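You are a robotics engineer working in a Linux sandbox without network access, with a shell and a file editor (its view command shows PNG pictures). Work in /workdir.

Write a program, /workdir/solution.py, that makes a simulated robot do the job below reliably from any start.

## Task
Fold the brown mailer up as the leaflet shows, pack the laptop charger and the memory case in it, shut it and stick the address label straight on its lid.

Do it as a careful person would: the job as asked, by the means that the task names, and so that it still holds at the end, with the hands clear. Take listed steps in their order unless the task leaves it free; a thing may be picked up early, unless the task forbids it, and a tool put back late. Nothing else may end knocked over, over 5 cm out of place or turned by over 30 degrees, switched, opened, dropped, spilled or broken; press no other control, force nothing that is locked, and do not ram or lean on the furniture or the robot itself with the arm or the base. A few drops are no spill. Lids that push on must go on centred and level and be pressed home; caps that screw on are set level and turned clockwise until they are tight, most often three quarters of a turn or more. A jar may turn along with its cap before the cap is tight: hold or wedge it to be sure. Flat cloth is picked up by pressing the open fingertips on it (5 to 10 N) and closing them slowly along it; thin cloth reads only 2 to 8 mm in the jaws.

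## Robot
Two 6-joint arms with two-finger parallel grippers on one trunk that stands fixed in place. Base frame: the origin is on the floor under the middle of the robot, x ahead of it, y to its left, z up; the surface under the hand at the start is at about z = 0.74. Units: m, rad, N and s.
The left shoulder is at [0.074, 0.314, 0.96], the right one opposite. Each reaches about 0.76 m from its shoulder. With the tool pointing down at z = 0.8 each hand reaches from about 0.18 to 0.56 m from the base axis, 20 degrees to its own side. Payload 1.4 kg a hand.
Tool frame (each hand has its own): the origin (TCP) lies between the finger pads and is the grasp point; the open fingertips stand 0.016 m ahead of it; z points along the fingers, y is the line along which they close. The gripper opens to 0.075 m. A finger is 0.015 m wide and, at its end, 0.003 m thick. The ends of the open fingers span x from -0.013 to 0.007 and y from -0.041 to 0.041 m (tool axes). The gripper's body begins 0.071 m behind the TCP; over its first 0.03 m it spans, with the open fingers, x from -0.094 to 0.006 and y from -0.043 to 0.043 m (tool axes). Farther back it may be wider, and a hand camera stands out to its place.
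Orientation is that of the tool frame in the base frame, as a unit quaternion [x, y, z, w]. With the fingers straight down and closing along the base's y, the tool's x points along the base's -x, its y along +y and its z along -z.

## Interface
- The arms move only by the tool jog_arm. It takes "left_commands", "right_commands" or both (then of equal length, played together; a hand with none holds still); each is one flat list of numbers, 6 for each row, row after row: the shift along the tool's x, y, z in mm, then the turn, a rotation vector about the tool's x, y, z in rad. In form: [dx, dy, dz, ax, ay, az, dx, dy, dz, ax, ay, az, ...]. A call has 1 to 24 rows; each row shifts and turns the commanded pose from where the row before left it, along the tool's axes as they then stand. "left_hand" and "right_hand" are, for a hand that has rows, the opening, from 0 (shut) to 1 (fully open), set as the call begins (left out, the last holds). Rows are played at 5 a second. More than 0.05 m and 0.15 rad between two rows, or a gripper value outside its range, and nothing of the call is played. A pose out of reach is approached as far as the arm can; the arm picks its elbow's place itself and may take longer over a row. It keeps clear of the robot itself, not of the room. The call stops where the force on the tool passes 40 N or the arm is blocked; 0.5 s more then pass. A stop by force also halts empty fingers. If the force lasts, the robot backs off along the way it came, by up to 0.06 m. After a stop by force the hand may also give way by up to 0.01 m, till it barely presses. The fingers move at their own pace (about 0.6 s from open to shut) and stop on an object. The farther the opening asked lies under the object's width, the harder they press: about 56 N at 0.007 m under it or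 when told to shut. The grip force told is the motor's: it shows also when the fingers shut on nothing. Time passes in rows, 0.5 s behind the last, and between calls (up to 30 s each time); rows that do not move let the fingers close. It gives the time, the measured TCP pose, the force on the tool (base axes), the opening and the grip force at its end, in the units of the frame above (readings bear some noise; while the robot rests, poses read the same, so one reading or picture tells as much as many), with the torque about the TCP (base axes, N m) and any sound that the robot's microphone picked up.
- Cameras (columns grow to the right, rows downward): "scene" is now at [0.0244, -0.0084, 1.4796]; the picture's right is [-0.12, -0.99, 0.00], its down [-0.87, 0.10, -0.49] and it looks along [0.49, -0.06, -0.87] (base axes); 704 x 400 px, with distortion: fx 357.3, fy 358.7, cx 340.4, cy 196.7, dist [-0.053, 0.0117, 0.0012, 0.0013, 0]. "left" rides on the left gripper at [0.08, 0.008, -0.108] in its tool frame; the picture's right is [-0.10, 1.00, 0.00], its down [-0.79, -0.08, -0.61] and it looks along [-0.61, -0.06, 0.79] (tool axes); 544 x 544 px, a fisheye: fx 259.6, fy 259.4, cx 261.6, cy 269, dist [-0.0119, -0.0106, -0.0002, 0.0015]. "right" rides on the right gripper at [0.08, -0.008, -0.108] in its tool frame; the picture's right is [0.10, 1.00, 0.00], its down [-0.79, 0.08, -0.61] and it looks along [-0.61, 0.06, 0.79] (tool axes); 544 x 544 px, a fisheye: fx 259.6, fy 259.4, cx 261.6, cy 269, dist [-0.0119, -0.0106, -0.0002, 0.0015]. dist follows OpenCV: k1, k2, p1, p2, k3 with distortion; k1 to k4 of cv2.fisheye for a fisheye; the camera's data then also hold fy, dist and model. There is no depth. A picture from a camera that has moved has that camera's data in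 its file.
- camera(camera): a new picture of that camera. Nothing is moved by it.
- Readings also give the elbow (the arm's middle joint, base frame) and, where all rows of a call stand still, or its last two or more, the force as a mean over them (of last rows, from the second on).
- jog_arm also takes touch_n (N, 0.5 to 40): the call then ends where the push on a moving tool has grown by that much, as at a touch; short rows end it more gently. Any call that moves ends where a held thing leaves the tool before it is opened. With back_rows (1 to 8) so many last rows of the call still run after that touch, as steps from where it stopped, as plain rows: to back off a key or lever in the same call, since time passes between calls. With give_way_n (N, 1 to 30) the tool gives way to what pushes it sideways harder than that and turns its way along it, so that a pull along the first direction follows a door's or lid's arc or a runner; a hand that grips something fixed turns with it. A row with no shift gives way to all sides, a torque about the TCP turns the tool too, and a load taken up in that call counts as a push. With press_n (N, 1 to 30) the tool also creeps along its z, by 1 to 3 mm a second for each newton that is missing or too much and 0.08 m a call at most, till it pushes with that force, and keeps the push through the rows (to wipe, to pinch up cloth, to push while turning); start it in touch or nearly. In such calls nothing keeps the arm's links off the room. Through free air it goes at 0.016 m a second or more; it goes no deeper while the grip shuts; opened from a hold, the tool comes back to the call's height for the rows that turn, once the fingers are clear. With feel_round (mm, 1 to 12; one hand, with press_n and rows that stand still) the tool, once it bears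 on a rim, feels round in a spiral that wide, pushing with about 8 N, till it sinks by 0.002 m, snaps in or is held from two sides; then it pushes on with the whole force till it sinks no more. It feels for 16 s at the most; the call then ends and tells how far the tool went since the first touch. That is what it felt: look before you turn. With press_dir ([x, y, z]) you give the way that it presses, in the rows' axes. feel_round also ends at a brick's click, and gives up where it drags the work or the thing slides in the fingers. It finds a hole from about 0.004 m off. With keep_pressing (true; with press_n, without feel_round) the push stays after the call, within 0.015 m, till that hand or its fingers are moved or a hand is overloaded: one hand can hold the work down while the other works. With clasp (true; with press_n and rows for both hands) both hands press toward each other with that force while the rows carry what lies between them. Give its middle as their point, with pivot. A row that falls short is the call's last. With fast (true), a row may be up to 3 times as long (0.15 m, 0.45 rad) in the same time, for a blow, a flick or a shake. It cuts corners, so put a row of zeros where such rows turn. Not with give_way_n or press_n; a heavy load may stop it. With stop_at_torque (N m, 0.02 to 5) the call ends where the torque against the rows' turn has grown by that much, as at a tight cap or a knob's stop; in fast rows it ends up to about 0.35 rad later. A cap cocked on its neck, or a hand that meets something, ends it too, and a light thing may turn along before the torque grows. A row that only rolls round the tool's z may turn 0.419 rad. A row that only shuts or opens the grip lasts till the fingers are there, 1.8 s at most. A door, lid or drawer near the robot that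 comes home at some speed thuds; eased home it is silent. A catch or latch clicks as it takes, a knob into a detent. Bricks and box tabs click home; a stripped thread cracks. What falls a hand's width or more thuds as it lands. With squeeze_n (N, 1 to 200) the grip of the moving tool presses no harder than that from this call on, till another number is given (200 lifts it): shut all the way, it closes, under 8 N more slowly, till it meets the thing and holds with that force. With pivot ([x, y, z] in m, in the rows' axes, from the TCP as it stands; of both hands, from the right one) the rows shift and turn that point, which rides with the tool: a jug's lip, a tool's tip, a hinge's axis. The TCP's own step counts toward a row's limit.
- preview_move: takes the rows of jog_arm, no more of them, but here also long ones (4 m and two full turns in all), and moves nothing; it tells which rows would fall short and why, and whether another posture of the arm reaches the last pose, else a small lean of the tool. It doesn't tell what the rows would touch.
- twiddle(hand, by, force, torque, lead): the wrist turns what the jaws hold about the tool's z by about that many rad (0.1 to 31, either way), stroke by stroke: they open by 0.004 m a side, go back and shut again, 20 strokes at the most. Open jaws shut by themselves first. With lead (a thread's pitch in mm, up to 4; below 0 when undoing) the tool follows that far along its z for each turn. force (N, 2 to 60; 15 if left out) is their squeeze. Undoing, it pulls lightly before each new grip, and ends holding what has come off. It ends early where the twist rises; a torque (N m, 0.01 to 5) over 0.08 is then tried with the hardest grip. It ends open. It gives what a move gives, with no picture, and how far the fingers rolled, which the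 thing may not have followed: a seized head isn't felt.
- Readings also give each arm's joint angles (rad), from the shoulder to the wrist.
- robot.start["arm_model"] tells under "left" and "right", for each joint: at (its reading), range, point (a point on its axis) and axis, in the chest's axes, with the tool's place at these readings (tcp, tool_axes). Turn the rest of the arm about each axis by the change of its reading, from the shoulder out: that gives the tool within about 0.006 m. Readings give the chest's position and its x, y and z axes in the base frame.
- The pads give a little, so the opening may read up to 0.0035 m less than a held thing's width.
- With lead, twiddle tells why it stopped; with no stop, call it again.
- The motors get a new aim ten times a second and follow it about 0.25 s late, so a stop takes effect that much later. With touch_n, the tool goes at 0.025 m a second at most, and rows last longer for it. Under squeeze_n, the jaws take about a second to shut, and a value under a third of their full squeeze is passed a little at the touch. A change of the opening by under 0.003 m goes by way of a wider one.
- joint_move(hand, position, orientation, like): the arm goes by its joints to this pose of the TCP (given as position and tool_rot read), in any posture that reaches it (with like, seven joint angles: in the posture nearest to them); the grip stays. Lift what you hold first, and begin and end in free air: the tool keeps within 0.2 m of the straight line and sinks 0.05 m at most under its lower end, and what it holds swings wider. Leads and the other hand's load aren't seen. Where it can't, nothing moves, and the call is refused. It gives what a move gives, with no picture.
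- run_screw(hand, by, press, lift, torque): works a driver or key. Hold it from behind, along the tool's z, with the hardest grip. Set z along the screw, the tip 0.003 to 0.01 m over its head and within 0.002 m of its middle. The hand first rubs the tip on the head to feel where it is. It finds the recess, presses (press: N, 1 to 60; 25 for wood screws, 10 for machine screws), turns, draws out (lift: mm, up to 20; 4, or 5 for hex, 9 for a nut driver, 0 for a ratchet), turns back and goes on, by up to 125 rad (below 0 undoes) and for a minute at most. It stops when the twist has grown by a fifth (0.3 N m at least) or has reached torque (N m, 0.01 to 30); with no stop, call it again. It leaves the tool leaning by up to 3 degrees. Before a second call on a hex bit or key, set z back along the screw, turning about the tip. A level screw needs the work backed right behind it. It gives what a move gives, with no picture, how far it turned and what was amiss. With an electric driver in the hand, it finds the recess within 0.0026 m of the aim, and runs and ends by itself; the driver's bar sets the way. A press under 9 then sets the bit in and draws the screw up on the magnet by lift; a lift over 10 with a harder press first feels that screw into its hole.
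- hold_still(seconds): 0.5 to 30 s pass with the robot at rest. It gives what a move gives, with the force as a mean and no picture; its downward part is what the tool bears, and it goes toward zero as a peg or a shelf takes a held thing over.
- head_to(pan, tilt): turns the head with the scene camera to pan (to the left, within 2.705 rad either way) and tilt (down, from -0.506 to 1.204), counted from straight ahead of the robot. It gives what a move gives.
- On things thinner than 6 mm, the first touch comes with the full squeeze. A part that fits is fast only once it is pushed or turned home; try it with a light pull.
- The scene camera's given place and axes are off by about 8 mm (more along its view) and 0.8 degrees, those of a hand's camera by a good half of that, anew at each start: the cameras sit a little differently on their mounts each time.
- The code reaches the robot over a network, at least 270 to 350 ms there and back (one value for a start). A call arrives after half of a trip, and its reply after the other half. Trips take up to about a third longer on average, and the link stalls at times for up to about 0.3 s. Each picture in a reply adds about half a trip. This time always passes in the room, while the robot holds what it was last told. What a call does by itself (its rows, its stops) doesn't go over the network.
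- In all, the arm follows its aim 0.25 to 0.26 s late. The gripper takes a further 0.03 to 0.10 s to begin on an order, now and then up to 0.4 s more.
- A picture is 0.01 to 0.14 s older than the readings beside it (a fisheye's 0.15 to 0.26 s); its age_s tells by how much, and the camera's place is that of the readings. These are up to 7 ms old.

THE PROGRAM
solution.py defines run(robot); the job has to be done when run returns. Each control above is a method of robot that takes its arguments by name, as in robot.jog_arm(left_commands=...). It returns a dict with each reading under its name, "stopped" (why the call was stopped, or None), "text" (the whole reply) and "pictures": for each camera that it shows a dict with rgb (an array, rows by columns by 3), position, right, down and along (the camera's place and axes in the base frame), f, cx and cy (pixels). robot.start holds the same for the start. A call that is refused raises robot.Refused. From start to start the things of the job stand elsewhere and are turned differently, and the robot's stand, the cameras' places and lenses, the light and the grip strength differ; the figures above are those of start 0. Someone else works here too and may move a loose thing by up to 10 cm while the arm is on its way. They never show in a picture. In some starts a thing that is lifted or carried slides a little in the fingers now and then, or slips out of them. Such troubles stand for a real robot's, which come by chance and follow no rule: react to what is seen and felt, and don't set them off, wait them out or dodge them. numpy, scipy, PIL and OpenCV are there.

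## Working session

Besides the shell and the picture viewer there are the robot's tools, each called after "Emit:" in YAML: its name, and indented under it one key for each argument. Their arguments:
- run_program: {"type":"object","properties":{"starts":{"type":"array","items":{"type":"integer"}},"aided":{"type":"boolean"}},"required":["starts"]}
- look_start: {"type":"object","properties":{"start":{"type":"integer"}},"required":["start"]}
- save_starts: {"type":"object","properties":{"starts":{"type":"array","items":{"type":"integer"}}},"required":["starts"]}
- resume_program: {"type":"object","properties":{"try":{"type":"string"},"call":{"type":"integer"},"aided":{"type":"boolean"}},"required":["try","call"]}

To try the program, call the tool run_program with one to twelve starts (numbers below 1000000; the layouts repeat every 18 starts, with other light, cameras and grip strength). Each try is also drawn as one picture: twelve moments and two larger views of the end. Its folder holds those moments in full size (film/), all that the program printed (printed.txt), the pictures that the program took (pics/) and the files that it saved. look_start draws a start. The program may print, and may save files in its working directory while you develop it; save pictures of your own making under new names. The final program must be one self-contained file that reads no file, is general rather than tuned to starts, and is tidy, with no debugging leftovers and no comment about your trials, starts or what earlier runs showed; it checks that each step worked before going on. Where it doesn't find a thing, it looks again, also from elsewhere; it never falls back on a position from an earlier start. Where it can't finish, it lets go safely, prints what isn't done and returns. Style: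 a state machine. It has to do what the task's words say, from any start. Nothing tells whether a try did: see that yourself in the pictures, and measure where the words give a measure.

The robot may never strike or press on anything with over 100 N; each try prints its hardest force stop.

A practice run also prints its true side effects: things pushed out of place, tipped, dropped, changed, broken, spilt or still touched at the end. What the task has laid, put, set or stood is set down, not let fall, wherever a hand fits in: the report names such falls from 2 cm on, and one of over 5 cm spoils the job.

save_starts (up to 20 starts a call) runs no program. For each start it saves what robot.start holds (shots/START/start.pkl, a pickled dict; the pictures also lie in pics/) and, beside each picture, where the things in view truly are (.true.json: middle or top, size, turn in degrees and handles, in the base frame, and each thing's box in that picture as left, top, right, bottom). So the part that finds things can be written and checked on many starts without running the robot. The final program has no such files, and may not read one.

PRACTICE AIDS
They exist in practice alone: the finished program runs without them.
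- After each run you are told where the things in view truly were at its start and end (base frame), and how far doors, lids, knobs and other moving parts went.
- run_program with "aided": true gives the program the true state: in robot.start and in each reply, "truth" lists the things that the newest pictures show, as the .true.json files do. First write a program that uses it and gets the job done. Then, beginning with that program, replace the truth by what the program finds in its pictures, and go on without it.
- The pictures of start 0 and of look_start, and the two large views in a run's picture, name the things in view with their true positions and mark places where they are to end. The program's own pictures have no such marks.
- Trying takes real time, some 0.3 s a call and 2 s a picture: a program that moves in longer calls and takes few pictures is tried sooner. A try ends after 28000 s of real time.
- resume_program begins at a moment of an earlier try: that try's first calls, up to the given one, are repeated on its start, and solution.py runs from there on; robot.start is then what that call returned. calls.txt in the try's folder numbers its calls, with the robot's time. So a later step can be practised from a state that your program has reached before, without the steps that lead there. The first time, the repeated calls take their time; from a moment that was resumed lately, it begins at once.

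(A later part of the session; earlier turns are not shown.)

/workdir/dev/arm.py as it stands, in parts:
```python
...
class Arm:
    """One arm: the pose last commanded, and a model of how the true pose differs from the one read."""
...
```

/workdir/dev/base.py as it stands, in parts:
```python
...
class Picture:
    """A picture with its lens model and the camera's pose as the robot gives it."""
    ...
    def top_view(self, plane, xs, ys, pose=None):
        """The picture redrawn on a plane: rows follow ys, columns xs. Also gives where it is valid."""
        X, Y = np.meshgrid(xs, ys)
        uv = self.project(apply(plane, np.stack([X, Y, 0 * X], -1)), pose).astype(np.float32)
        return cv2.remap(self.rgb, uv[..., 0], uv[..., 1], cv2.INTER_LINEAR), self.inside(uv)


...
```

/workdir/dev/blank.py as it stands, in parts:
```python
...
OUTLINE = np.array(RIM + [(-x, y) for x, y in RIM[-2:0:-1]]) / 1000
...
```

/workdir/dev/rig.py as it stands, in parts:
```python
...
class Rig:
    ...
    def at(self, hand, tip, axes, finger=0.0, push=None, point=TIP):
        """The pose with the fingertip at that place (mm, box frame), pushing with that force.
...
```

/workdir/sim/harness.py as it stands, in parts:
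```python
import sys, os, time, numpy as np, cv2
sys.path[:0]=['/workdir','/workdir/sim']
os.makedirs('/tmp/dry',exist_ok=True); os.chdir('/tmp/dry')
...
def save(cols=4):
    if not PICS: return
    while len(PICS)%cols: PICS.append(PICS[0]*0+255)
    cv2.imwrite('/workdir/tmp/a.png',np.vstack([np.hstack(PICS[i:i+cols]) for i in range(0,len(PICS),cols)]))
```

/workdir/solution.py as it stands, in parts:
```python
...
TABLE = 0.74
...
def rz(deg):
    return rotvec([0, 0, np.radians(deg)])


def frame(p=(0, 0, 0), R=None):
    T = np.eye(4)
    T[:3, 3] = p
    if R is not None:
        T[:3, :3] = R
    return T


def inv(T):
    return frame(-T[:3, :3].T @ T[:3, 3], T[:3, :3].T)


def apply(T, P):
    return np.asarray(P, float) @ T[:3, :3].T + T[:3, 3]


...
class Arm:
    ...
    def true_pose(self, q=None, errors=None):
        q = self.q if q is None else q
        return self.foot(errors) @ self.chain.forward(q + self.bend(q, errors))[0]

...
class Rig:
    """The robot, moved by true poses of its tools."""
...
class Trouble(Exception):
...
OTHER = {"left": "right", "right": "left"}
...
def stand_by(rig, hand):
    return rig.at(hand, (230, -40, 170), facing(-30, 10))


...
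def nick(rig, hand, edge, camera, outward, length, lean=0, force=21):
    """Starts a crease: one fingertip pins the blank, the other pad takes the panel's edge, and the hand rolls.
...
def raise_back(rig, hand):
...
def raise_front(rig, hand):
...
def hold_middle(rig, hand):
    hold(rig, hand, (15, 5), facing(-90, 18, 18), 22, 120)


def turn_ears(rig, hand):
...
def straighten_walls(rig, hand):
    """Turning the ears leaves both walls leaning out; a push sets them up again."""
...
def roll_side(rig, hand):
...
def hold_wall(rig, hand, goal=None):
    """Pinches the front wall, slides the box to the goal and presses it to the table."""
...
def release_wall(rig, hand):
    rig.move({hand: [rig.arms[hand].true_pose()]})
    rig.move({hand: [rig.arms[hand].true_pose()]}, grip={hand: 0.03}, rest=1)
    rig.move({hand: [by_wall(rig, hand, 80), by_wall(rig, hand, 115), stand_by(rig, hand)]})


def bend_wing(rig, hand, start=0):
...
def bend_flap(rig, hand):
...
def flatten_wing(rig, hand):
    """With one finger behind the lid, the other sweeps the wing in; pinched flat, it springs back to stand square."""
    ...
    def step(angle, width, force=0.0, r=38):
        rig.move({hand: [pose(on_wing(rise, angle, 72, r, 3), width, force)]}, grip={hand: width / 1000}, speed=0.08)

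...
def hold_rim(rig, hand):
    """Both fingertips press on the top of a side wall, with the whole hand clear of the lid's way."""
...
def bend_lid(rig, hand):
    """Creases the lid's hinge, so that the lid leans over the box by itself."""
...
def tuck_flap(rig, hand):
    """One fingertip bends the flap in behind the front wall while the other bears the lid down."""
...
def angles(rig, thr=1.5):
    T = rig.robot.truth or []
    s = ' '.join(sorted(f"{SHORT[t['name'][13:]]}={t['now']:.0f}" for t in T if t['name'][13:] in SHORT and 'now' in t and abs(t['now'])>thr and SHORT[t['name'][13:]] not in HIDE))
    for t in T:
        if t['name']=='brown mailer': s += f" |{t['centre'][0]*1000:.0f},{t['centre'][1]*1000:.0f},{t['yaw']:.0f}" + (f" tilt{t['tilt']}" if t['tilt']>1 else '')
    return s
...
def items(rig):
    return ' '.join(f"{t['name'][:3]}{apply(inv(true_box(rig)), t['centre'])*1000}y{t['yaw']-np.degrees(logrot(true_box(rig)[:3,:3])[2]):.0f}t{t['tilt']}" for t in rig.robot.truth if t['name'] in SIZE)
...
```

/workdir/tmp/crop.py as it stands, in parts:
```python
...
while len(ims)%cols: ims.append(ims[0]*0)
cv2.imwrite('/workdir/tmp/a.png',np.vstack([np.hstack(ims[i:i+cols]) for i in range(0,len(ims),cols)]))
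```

```bash
cd /workdir; ls runs | tr '\n' ' '; cat sim/replica.py | head -120
```

```text
002_start1 003_start16 004_start16 004_start6 005_start16 006_start16 007_start16 008_start16 009_start16 010_start16 011_start16 012_start16 013_start16 014_start16 015_start16 016_start16 017_start16 018_start16 018_start4 019_start16 020_start16 021_start16 022_start16 023_start16 024_start16 025_start16 026_start16 027_start16 028_start16 029_start16 030_start16 031_start16 032_start16 033_start16 034_start16 035_start16 036_start16 037_start16 038_start16 039_start16 040_start16 041_start16 042_start16 043_start16 044_start16 045_start16 046_start16 047_start16 048_start16 049_start16 050_start16 051_start16 052_start16 053_start16 054_start16 055_start16 """A rough stand-in for the robot and the mailer, for designing motions (dev only)."""
import numpy as np, mujoco, pickle, cv2, sys
from scipy.spatial import ConvexHull
from scipy.spatial.transform import Rotation as Rot
sys.path.insert(0,'/workdir')
import solution as S
K = np.array([80,80,80,30,11.5,10.0]); KD = np.array([5,5,5,1.5,1.0,0.8]); FR = np.array([0.45,0.75,0.7,0.22,0.085,0.06])
def v(a): return ' '.join(f'{x:.6g}' for x in np.ravel(a))
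def quat(R): return np.roll(Rot.from_matrix(R).as_quat(),1)
def panels():
    P = [('base',None,None,None,[(-98,-61.5),(98,-61.5),(98,61.5),(-98,61.5)],0),
         ('F','base',(0,-61.5),(-1,0,0),[(-95,-61.5),(95,-61.5),(95,-124.5),(-95,-124.5)],190),
         ('B','base',(0,61.5),(1,0,0),[(-95,61.5),(95,61.5),(95,124.3),(-95,124.3)],190),
         ('L','B',(0,124.3),(1,0,0),[(-87.3,124.3),(87.3,124.3),(87.3,244),(-87.3,244)],175),
         ('T','L',(0,244),(1,0,0),[(-83,244),(83,244),(83,285),(78,297),(66,302),(-66,302),(-78,297),(-83,285)],166)]
    for n,s in (('l',-1),('r',1)):
        ax=(0,-s,0); m=lambda L,t=1:[(s*x,t*y) for x,y in L]
        ear=[(95,65),(153,66),(153,107),(128,121),(95,123)]
        P += [(n+'fe','F',(s*95,0),ax,m(ear,-1),58),(n+'be','B',(s*95,0),ax,m(ear),58),
              (n+'o','base',(s*98.3,0),ax,m([(98.3,-62),(161.3,-62),(161.3,62),(98.3,62)]),123),
              (n+'t',n+'o',(s*161.3,0),ax,m([(161.3,-59),(168,-59),(168,59),(161.3,59)]),118),
              (n+'i',n+'t',(s*168,0),ax,m([(168,-59),(229,-56.6),(229,56.6),(168,59)]),118),
              (n+'w','L',(s*87.3,0),ax,m([(87.3,126),(97,128),(108,134),(120,146),(132,162),(142,178),(142,221),(87.3,237)]),111)]
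    return P
class Refused(Exception): pass
class Sim:
    Refused = Refused
    def __init__(s, start=16, box=(0.38,0,-90), angles={}, items=None, mu=(0.45,0.4,0.6,1.2), kh=1.3, extra='', fr=1.0, charger=0.2):
        s.start = st = pickle.load(open(f'/workdir/shots/{start}/start.pkl','rb'))
        s.chain = {h:S.Chain(st,h) for h in S.HANDS}; meshes=[]; s.kh=kh
        def mesh(P):
            meshes.append(f'<mesh name="m{len(meshes)}" vertex="{v(P)}"/>'); return f'type="mesh" mesh="m{len(meshes)-1}"'
        def blk(x,y,z): return np.array([(a,b,c) for a in x for b in y for c in z],float)
        arms=''; act=''
        for bit,(h,c) in zip((1,2), s.chain.items()):
            T=c.tool; tl=lambda P: S.apply(T,np.array(P,float)/1000); col=f'contype="{bit}" conaffinity="{12+3-bit}" friction="{mu[2]}" priority="2" rgba="0.35 0.35 0.38 1"'
            def cyl(a,b,r,n=10):
                a,b=np.array(a),np.array(b); d=S.unit(b-a); e=S.unit(np.cross(d,[0.3,0.5,0.8])); f=np.cross(d,e)
                return [p+r*(np.cos(t)*e+np.sin(t)*f) for p in (a,b) for t in np.arange(n)*2*np.pi/n]
            p=c.points; G={i:[] for i in range(6)}
            G[1]=[('upper',cyl(p[1],p[2],0.035))]; G[2]=[('fore',cyl(p[2]+[0,0,0.045],p[3],0.033))]
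            G[3]=[('j4',cyl(p[3]-0.035*c.axes[3],p[3]+0.035*c.axes[3],0.03)),('j5',cyl(p[4]-0.005*c.axes[4],p[4]+0.06*c.axes[4],0.03))]
            G[4]=[('j6',cyl(tl((-44,0,-145)),tl((-44,0,-195)),0.03))]
            G[5]=[('body',tl(blk((-97,6),(-42,42),(-58,-85)))),('motor',cyl(tl((-44,0,-85)),tl((-44,0,-145)),0.029)),
                  ('camera',tl(blk((66,104),(-20,20),(-104,-142)))),('strut',tl(np.r_[blk((-20,),(-12,12),(-100,-135)),blk((70,),(-12,12),(-120,-140))]))]
            for i in range(6):
                arms+=f'<body name="{h}{i}" gravcomp="1"><inertial pos="{v(p[min(i+1,5)])}" mass="{[0.5,1,0.8,0.4,0.4,0.6][i]}" diaginertia="0.002 0.002 0.002"/><joint name="{h}{i}" pos="{v(p[i])}" axis="{v(c.axes[i])}" ref="{c.at[i]}" armature="{0.03 if i<3 else 0.004}" frictionloss="{FR[i]*fr}" damping="{KD[i]}" solimpfriction="0.999 0.9999 0.001" solreffriction="0.004 1"/>'
                act+=f'<position joint="{h}{i}" kp="{K[i]}"/>'
                for n,P in G[i]: arms+=f'<geom name="{h[0].upper()}:{n}" {mesh(P)} {col}/>'
            arms+=f'<site name="{h}" pos="{v(T[:3,3])}" quat="{v(quat(T[:3,:3]))}"/>'
            for sg in (1,-1):
                arms+=f'<body name="{h}f{sg}" gravcomp="1"><inertial pos="{v(tl((0,0,-30)))}" mass="0.05" diaginertia="5e-5 5e-5 5e-5"/><joint name="{h}f{sg}" type="slide" axis="{v(sg*T[:3,1])}" range="0 0.0375" armature="1" damping="150"/>'
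                lev=[(16,-4,3,3),(0,-18,4,3.5),(-12,-29,7,5),(-57,-85,24,16)]
                for k,(a,b) in enumerate(zip(lev,lev[1:])):
                    P=[(x,sg*y,z) for z,x0,t,t0 in (a,b) for x,y in ((6,0.2),(6,t),(x0,0.2),(x0,t0))]
                    arms+=f'<geom name="{h[0].upper()}:f{"+" if sg>0 else "-"}{k}" {mesh(tl(P))} {col}/>'
                P=[(x,sg*y,z) for x,z in ((5.8,15.7),(-3.8,15.7),(-17,0),(-17,-20),(5.8,-20)) for y in (0,1)]
                arms+=f'<geom name="{h[0].upper()}:pad{"+" if sg>0 else "-"}" {mesh(tl(P))} '+col.replace(f'friction="{mu[2]}"',f'friction="{mu[3]}"')+'/></body>'
            arms+='</body>'*6
            act+=f'<position name="{h}g" joint="{h}f1" kp="32000" forcerange="-112 112"/>'
        P=panels(); s.names=[p[0] for p in P[1:]]; s.k=np.array([p[5] for p in P[1:]])/1000*kh
        def body(n):
            _,par,pt,ax,poly,ln=[p for p in P if p[0]==n][0]
            o=f'<body name="{n}"'+(f' pos="{box[0]} {box[1]} 0.74" quat="{v(quat(S.rz(box[2])))}"><freejoint name="box"/>' if par is None else f'><joint name="{n}" pos="{pt[0]/1000} {pt[1]/1000} 0.0014" axis="{v(ax)}" stiffness="{ln/1000*kh}" damping="{ln/1000*0.03}" armature="3e-5" range="-1.6 3.1"/>')
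            o+=f'<geom name="{n}" {mesh([(x/1000,y/1000,z) for x,y in poly for z in (0,0.0028)])} density="170" contype="4" conaffinity="15" friction="{mu[1]}" rgba="0.75 0.56 0.36 1"/>'
            return o+''.join(body(p[0]) for p in P if p[1]==n)+'</body>'
        it=''
        B=S.frame([box[0],box[1],0.74],S.rz(box[2]))
        for (n,sz,m,rgb),pose in zip((('charger',(105,44,22),charger,'0.1 0.1 0.1'),('case',(82,42,16),0.03,'0.2 0.4 0.8')), items or []):
            T=B@S.frame(np.r_[pose[:2],sz[2]/2+3]/1000,S.rz(pose[2]))
            it+=f'<body name="{n}" pos="{v(T[:3,3])}" quat="{v(quat(T[:3,:3]))}"><freejoint/><geom name="{n}" type="box" size="{v(np.array(sz)/2000)}" mass="{m}" contype="4" conaffinity="15" friction="0.5" rgba="{rgb} 1"/></body>'
        bx=body('base')
        xml=f'''<mujoco><compiler angle="radian"/><option timestep="0.001" integrator="implicitfast" cone="elliptic" impratio="20" iterations="30" tolerance="1e-7"/>
<default><geom solref="0.003 1" solimp="0.98 0.998 0.0005"/></default><asset>{''.join(meshes)}</asset><worldbody>
<geom name="table" type="plane" size="1 1 0.1" pos="0 0 0.74" contype="8" conaffinity="7" friction="{mu[0]}" priority="1"/>
<geom name="platform" type="box" size="0.115 0.26 0.1" pos="0.045 0 0.79" contype="8" conaffinity="3" rgba="0.3 0.3 0.3 1"/>
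{extra}{arms}{bx}{it}</worldbody><equality>{''.join(f'<joint joint1="{h}f1" joint2="{h}f-1" solref="0.003 1" solimp="0.99 0.999 0.001"/>' for h in S.HANDS)}</equality><actuator>{act}</actuator></mujoco>'''
        s.m=m=mujoco.MjModel.from_xml_string(xml); s.d=d=mujoco.MjData(m)
        s.qa={h:np.array([m.joint(f'{h}{i}').qposadr[0] for i in range(6)]) for h in S.HANDS}
        s.ha=np.array([m.joint(n).qposadr[0] for n in s.names]); s.ca={'left':0,'right':7}
        s.rest=np.zeros(len(s.ha)); s.locked={}; s.sounds=[]
        for n,a in angles.items():
            a=a if isinstance(a,tuple) else (a,a); i=s.names.index(n); d.qpos[s.ha[i]]=np.radians(a[0]); s.rest[i]=np.radians(a[1])
        s.cmd={}; s.q={}; s.w={}; s.wf={}; s.qf={}; s.touch={}; s.frames=[]; s.film=0; s.near=1; s.sq={}
        for h,c in s.chain.items():
            s.place(h, S.frame([0.3,0.36*(1 if h=='left' else -1),0.98],S.DOWN))
        mujoco.mj_forward(m,d); s.gname=[m.geom(i).name for i in range(m.ngeom)]
        s.run(0.3); s.touch={}
        s.start=dict(st); s.start.update({k:x for k,x in s.reply().items() if k!='pictures'})
    def place(s,h,T,w=0.075):
        c=s.chain[h]; s.q[h]=c.inverse(T,c.at)[0]; s.qf[h]=s.q[h].copy(); s.cmd[h]=c.forward(s.q[h])[0]; s.d.qpos[s.qa[h]]=s.q[h]; s.w[h]=s.wf[h]=w
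        for sg in (1,-1): s.d.qpos[s.m.joint(f'{h}f{sg}').qposadr[0]]=w/2
    def angles(s): return dict(zip(s.names,np.degrees(s.d.qpos[s.ha])))
    def boxpose(s):
        b=s.d.body('base'); return S.frame(b.xpos,b.xmat.reshape(3,3))
    def force(s,h):
        c=s.chain[h]; q=s.d.qpos[s.qa[h]]; T,P,A=c.forward(q); J=np.c_[np.cross(A,T[:3,3]-P),A]
        return -np.linalg.solve(J.T@J+1e-6*np.eye(6), J.T@(K*(s.qf[h]-q)-KD*s.d.qvel[s.qa[h]]))
    def run(s,seconds,targets={}):
        m,d=s.m,s.d; n=max(1,int(round(seconds/0.01))); q0=dict(s.q); f6=np.zeros(6)
        for i in range(n):
            for h in S.HANDS:
                if h in targets: s.q[h]=q0[h]+(targets[h]-q0[h])*(i+1)/n
                s.qf[h]+= (s.q[h]-s.qf[h])*0.06; s.wf[h]+=np.clip(s.w[h]-s.wf[h],-0.00125,0.00125)
                d.ctrl[s.ca[h]:s.ca[h]+6]=s.qf[h]; d.ctrl[s.ca[h]+6]=s.wf[h]/2
            a=d.qpos[s.ha]; y=np.radians(14); s.rest=np.clip(s.rest,0.59*(a-y),0.59*(a+y)+s.back(a)); m.qpos_spring[s.ha]=s.rest
            for n_ in 'lr':
                i0=s.names.index(n_+'o')
                tip=S.apply(S.inv(s.boxpose())@S.frame(d.body(n_+'i').xpos,d.body(n_+'i').xmat.reshape(3,3)),[0.23*(1 if n_=='r' else -1),0,0.0014])
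                if n_ not in s.locked and abs(tip[0])>0.0895 and abs(tip[0])<0.1 and tip[2]<0.006 and a[i0]>1:
                    s.locked[n_]=1; s.sounds.append('click'); m.jnt_stiffness[[m.joint(n_+k).id for k in 'oti']]=30; m.dof_damping[[m.joint(n_+k).dofadr[0] for k in 'oti']]=0.3
                if n_ in s.locked: m.qpos_spring[s.ha[i0:i0+3]]=np.pi/2
            mujoco.mj_step(m,d,10)
            if i%5==0:
                for j in range(d.ncon):
                    g=sorted((s.gname[d.contact[j].geom1],s.gname[d.contact[j].geom2]))
                    if ':' in g[0] or ':' in g[1]:
                        mujoco.mj_contactForce(m,d,j,f6); k='~'.join(g); s.touch[k]=max(s.touch.get(k,0),f6[0])
    def back(s,a): return np.where(s.rest>0.1,np.maximum(0,a+0.6-0.59*(a+0.244)),0)
    def reply(s,stopped=None):
```

View /workdir/start0/pics/000_scene.png

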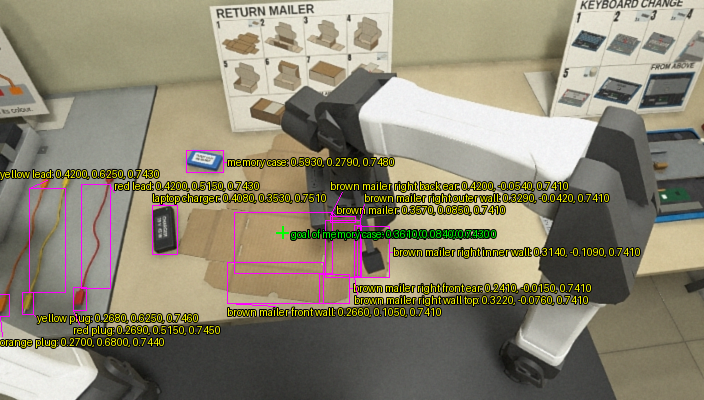

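```bash
cd /workdir; ls shots/0 shots/0/pics; cat sim/g2.py | head -20; python3 - <<'E'
import json,glob,pickle
for s in range(18):
    T={}
    for f in glob.glob(f'shots/{s}/pics/*.true.json')+glob.glob(f'shots/{s}/*.true.json'):
        d=json.load(open(f))
        d=d if isinstance(d,list) else d.get('things',d)
        for t in d: T[t['name']]=t
    o=f'{s:2d} '
    for n in ('brown mailer','laptop charger','memory case','address label','label feeder'):
        t=T.get(n)
        o+= f"{n[:3]}({t['centre'][0]*1000:.0f},{t['centre'][1]*1000:.0f},{t['yaw']:.0f}) " if t else f'{n[:3]}- '
    print(o)
print(list(T))
E
```

```text
shots/0:
pics
start.pkl

shots/0/pics:
000_left.json
000_left.png
000_left.true.json
000_right.json
000_right.png
000_right.true.json
000_scene.json
000_scene.png
000_scene.true.json
import sys; sys.path.insert(0,'/workdir')
from solution import *
import pickle, json, glob
LAB=[(578,-356,-89),(531,-383,-54),(473,-351,-107),(456,-393,-114),(382,-420,-112),(527,-374,-65),(458,-285,-122),(322,-479,-105),(533,-454,-59),(417,-379,-112),(524,-251,-73),(528,-433,-108),(413,-418,-85),(536,-323,-64),(453,-389,-107),(425,-426,-72),(476,-287,-76),(496,-390,-64)]
st=pickle.load(open('/workdir/shots/16/start.pkl','rb')); arm=Arm(st,'right')
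HULL=np.array([(x,y,z) for x,y,z in [(-97,43,-71),(-97,-43,-71),(6,43,-71),(6,-43,-71),(104,20,-142),(104,-20,-142),(104,20,-104),(104,-20,-104),(-44,33,-145),(-44,-33,-145),(-44,33,-200),(-44,-33,-200),(-44,33,-260),(-44,-33,-260)]])/1000
def ok(T):
    q=arm.chain.at.copy(); S=frame([0.35,-0.3,0.95],DOWN)
    for s in (0,.25,.5,.75,1): q,m=arm.solve(blend(S,T,s),q)
    P=apply(T,HULL)
    if m>0.002: return '.'
    if ((P[:,0]<0.175)&(P[:,2]<0.905)&(abs(P[:,1])<0.42)).any(): return 'p'
    return '#' if np.abs(q[:,None]-arm.chain.range).min()>0.1 else '+'
def pose(F,d,p,cam): return F@frame([0,-0.047,0.075],rz(d)@facing(cam,0,90-p))@frame(-TIP)
D=(-45,-30,-15,0,15,30,45,60)
if __name__=='__main__':
  for cam in (0,180):
    print('cam',cam,D)
    for i,(x,y,w) in enumerate(LAB):
        F=frame([x/1000,y/1000,TABLE],rz(w))
 0 bro(357,85,-102) lap(408,353,-169) mem(593,279,-109) add(578,-356,-89) lab- 
 1 bro(348,-62,-86) lap(444,371,-114) mem(437,191,-78) add(531,-383,-54) lab- 
 2 bro(370,94,-96) lap(578,259,10) mem(338,434,150) add(473,-351,-107) lab- 
 3 bro(324,-10,-95) lap(433,318,170) mem(579,231,-113) add(456,-393,-114) lab- 
 4 bro(290,-79,-70) lap(298,228,104) mem(454,220,-92) add(382,-420,-112) lab- 
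 5 bro(313,56,-111) lap(483,305,129) mem(296,442,133) add(527,-374,-65) lab- 
 6 bro(330,11,-59) lap(321,405,-98) mem(512,415,-2) add(458,-285,-122) lab- 
 7 bro(314,-120,-119) lap(405,260,109) mem(301,260,20) add(322,-479,-105) lab- 
 8 bro(374,-97,-117) lap(419,242,-92) mem(614,98,-122) add(533,-454,-59) lab- 
 9 bro(329,-32,-98) lap(198,213,-81) mem(336,338,-9) add(417,-379,-112) lab- 
10 bro(312,46,-92) lap(317,352,79) mem(615,363,-148) add(524,-251,-73) lab- 
11 bro(386,-82,-67) lap(465,315,36) mem(604,167,61) add(528,-433,-108) lab- 
12 bro(325,-125,-83) lap(367,224,43) mem(615,172,120) add(413,-418,-85) lab- 
13 bro(391,50,-77) lap(370,407,101) mem(533,315,-70) add(536,-323,-64) lab- 
14 bro(348,-74,-61) lap(400,309,65) mem(547,222,-37) add(453,-389,-107) lab- 
15 bro(346,-87,-104) lap(339,267,-154) mem(300,357,176) add(425,-426,-72) lab- 
16 bro(334,-23,-93) lap(292,352,-82) mem(493,331,-21) add(476,-287,-76) lab(501,-281,-76) 
17 bro(356,-60,-108) lap(618,205,-58) mem(370,271,-109) add(496,-390,-64) lab- 
['brown mailer', 'laptop charger', 'brown mailer inside', 'memory case', 'address label', 'brown mailer right outer wall', 'brown mailer right front ear', 'brown mailer right wall top', 'brown mailer front wall', 'brown mailer right inner wall', 'brown mailer right back ear', 'brown mailer back wall', 'brown mailer left front ear', 'brown mailer left outer wall', 'brown mailer right lid wing', 'brown mailer left wall top']
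```

```bash
cd /workdir; cat > sim/dry.py <<'E'
"""Kinematic dry run: reach margins and swept hull of each step."""
import sys; sys.path.insert(0,'/workdir')
import solution as S, pickle, numpy as np
from solution import *
S.show=lambda *a,**k:None; S.mark=S.show; S.say=S.show; S.lab=lambda r:''
st=pickle.load(open('/workdir/shots/16/start.pkl','rb'))
def hull(w):
    P=[(x,s*(w/2+t),z) for s in (1,-1) for x,t,z in ((6,3,16),(-4,3,16),(6,19,-42),(-60,10,-42))]
    P+=[(x,y,z) for x in (-97,6) for y in (-43,43) for z in (-71,-90)]+[(x,y,z) for x in (66,104) for y in (-20,20) for z in (-104,-142)]
    P+=[(-44+30*a,30*b,z) for a,b in ((1,0),(0,1),(-1,0),(0,-1)) for z in (-145,-200)]
    return np.array(P)/1000
class Dry(Rig):
    def __init__(s,cx,cy,yaw=-90):
        class R: start=st
        Rig.__init__(s,R); s.box=frame([cx,cy,TABLE],rz(yaw)); s.rise=95
        for h,a in s.arms.items():
            a.aimed=a.q=a.solve(stand_by(s,h),a.q)[0]
            so=a.solve
            def solve(goal,q,so=so):
                r=so(goal,q); s.miss=max(s.miss,r[1]); return r
            a.solve=solve
        s.reset()
    def reset(s): s.miss=0; s.pts=[]; s.q3=9; s.plat=1
    def wait(s,t=0): pass
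    def heard(s,x): return True
    def play(s,angles,grip,options):
        for h,qs in angles.items():
            a=s.arms[h]
            if h in grip: a.width=grip[h]
            for q in qs:
                P=apply(a.true_pose(q),hull(a.width*1000)); P[:,2]=np.maximum(P[:,2],TABLE)
                s.pts.append(apply(inv(s.box),P)*1000*[-a.side,1,1]); s.q3=min(s.q3,q[2])
                m=(P[:,2]<0.9)&(abs(P[:,1])<0.42)
                if m.any(): s.plat=min(s.plat,P[m,0].min())
            a.aimed=a.q=qs[-1]
def steps(r,h):
    o=OTHER[h]
    def side(): hold_middle(r,o); turn_ears(r,h); straighten_walls(r,h); roll_side(r,h)
    def wing(): r.rise=95; hold_wall(r,o); bend_wing(r,h); flatten_wing(r,h); release_wall(r,o)
    def shut(): hold_rim(r,o); bend_lid(r,h); r.rise=64; tuck_flap(r,h)
    return dict(strip=lambda:nick(r,h,(230,0),-90,0,63.5),wnick=lambda:nick(r,h,(142,202),-90,0,56,34),fnick=lambda:nick(r,h,(50,-124.5),0,-90,65,0,27),
      back=lambda:raise_back(r,h),front=lambda:raise_front(r,h),side=side,wing=wing,flap=lambda:bend_flap(r,h),shut=shut)
if __name__=='__main__':
  for cx in (0.35,):
    for cy in (-0.13,-0.09,-0.05,0,0.05,0.09,0.13):
        r=Dry(cx,cy); o=f'{cx} {cy:5} '
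        for n,f in steps(r,'right').items():
            for h,a in r.arms.items(): a.aimed=a.q=a.solve(stand_by(r,h),a.chain.at)[0]
            r.reset()
            try: f()
            except Trouble: o+=f'{n}:FAIL '; continue
            o+=f'{n}:{r.miss*1000:.0f}/{r.q3:.1f}/{r.plat*100:.0f} '
            if cy==0:
                P=np.concatenate(r.pts)
                for z in (28,85):
                    Q=P[P[:,2]<z]
                    if len(Q): print(n,z,cv2.approxPolyDP(cv2.convexHull(Q[:,:2].astype(np.int32)),8,True)[:,0].tolist())
        print(o)
E
time python3 sim/dry.py
```

```text
0.35 -0.13 strip:0/1.9/23 wnick:0/1.6/32 fnick:0/1.8/16 back:5/0.9/18 front:0/1.4/18 side:0/1.0/17 wing:9/1.3/22 flap:8/1.2/27 shut:3/1.1/24 
0.35 -0.09 strip:0/1.8/23 wnick:0/1.5/32 fnick:0/1.7/16 back:1/1.0/18 front:0/1.6/18 side:0/1.2/17 wing:5/1.3/22 flap:9/1.2/28 shut:0/1.1/24 
0.35 -0.05 strip:0/1.7/23 wnick:0/1.4/32 fnick:0/1.6/16 back:0/1.1/18 front:0/1.7/18 side:0/1.3/17 wing:1/1.3/22 flap:9/1.1/27 shut:0/1.0/24 
strip 28 [[255, -27], [238, 4], [109, 90], [109, -14]]
strip 85 [[272, -20], [264, 86], [245, 97], [98, 91], [90, -108]]
wnick 28 [[178, -15], [204, 97], [196, 177], [151, 206], [19, 193], [11, 186], [70, -14]]
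wnick 85 [[177, -27], [204, 97], [194, 200], [161, 220], [66, 220], [19, 193], [13, 119], [70, -14]]
fnick 28 [[79, -174], [80, -104], [59, -3], [-42, -14], [10, -176]]
fnick 85 [[157, 7], [6, 23], [-43, -3], [-47, -139], [-37, -171], [76, -185], [162, -41]]
back 28 [[310, 225], [243, 239], [109, 200], [-40, -141], [-31, -154], [71, -156]]
back 85 [[330, 213], [296, 233], [243, 239], [179, 231], [105, 198], [-49, -49], [-57, -123], [-31, -158], [70, -160], [168, -142], [327, 156]]
front 28 [[80, -136], [115, -59], [95, -7], [72, 21], [5, 19], [30, -57]]
front 85 [[225, -124], [224, -55], [126, 81], [21, 52], [1, -28], [12, -122], [56, -168], [96, -169]]
side 28 [[170, 194], [12, 9], [86, -150], [126, -150], [241, 19]]
side 85 [[284, 213], [170, 194], [120, 165], [29, 49], [11, 0], [21, -130], [63, -172], [125, -175], [318, -130], [342, 82]]
wing 28 [[88, -68], [79, -68], [78, -104], [88, -104]]
wing 85 [[112, -53], [53, -44], [53, -89], [111, -121]]
shut 28 [[131, -73], [136, 1], [123, 11]]
shut 85 [[315, -23], [283, 12], [156, 37], [92, 29], [-17, -7], [-23, -60], [-6, -98], [171, -88], [313, -62]]
0.35     0 strip:0/1.6/23 wnick:0/1.1/32 fnick:0/1.4/16 back:0/1.2/18 front:0/1.9/18 side:0/1.4/17 wing:0/1.4/22 flap:8/1.1/27 shut:0/0.8/24 
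0.35  0.05 strip:0/1.4/23 wnick:0/0.7/32 fnick:0/1.1/16 back:0/1.3/18 front:0/1.9/18 side:0/1.4/17 wing:0/1.4/22 flap:6/1.1/27 shut:1/0.6/24 
0.35  0.09 strip:0/1.2/23 wnick:5/0.7/32 fnick:2/0.8/17 back:0/1.3/18 front:0/1.8/18 side:0/1.4/17 wing:0/1.4/22 flap:4/1.0/25 shut:5/0.6/24 
0.35  0.13 strip:1/1.0/23 wnick:10/0.7/32 fnick:7/0.6/17 back:0/1.3/19 front:0/1.7/18 side:1/1.3/17 wing:0/1.2/22 flap:1/0.9/25 shut:9/0.6/24 
real	0m14.499s
user	0m14.427s
sys	0m0.120s
```

```bash
cd /workdir; cat > sim/zone.py <<'E'
import sys; sys.path.insert(0,'/workdir/sim')
from dry import *
import dry, json, glob
from scipy.spatial import ConvexHull
Arm.pushing=lambda s,pose,force,point=None: pose
rng=np.random.default_rng(0)
def dense(w):
    out=[]
    def add(P):
        P=np.array(P,float); i,j=np.triu_indices(len(P),1)
        for t in np.linspace(0,1,7): out.append(P[i]*t+P[j]*(1-t))
    for s in (1,-1): add([(x,s*(w/2+t),z) for x,t,z in ((6,3,16),(-4,3,16),(6,19,-42),(-60,10,-42))])
    add([(x,y,z) for x in (-97,6) for y in (-43,43) for z in (-71,-90)]); add([(x,y,z) for x in (66,104) for y in (-20,20) for z in (-104,-142)])
    add([(-44+30*a,30*b,z) for a,b in ((1,0),(0,1),(-1,0),(0,-1)) for z in (-145,-200)])
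    return np.concatenate(out)/1000
dry.hull=dense
cx,cy=0.355,0.045
r=Dry(cx,cy); H=np.full((250,350),255.0)
for h,names in (('left','strip wnick fnick back front side'),('right','strip side')):
  for n in names.split():
    for g,a in r.arms.items(): a.aimed=a.q=a.solve(stand_by(r,g),a.chain.at)[0]
    pts=[]; pl=Dry.play
    def play(s,angles,grip,options):
        for g,qs in angles.items():
            a=s.arms[g]
            if g in grip: a.width=grip[g]
            D=dense(a.width*1000)
            for q in qs: pts.append(apply(a.true_pose(q),D))
            a.aimed=a.q=qs[-1]
    Dry.play=play; steps(r,h)[n]()
    P=np.concatenate(pts); i=((0.9-P[:,0])/0.004).astype(int); j=((0.7-P[:,1])/0.004).astype(int); m=(i>=0)&(i<250)&(j>=0)&(j<350)
    np.minimum.at(H,(i[m],j[m]),(P[m,2]-TABLE)*1000)
H=cv2.morphologyEx(H,cv2.MORPH_OPEN,np.ones((5,5)))
np.save('tmp/H.npy',H)
tiles=[]
for s in range(18):
    st=pickle.load(open(f'shots/{s}/start.pkl','rb')); p=Picture(st['pictures']['scene'])
    v,ok=p.top_view(frame([0,0,TABLE]),0.9-np.arange(250)*0.004,0.7-np.arange(350)*0.004); v=(v*ok[...,None]).transpose(1,0,2).copy()
    for z,c in ((30,(255,0,0)),(85,(0,0,255))):
        cv2.drawContours(v,cv2.findContours((H<z).astype(np.uint8),cv2.RETR_EXTERNAL,cv2.CHAIN_APPROX_SIMPLE)[0],-1,c,1)
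    O=apply(r.box,np.c_[OUTLINE,0*OUTLINE[:,0]]); cv2.polylines(v,[np.c_[(0.7-O[:,1])/0.004,(0.9-O[:,0])/0.004].astype(np.int32)],True,(0,255,0))
    v=v[35:190,25:325].copy(); cv2.putText(v,str(s),(3,14),0,0.5,(255,255,0),2); tiles.append(v)
cv2.imwrite('tmp/a.png',cv2.resize(np.vstack([np.hstack(tiles[i:i+3]) for i in range(0,18,3)]),None,fx=1.5,fy=1.5)[...,::-1])
E
time python3 sim/zone.py
```

```text
real	0m2.548s
user	0m2.420s
sys	0m0.201s
```

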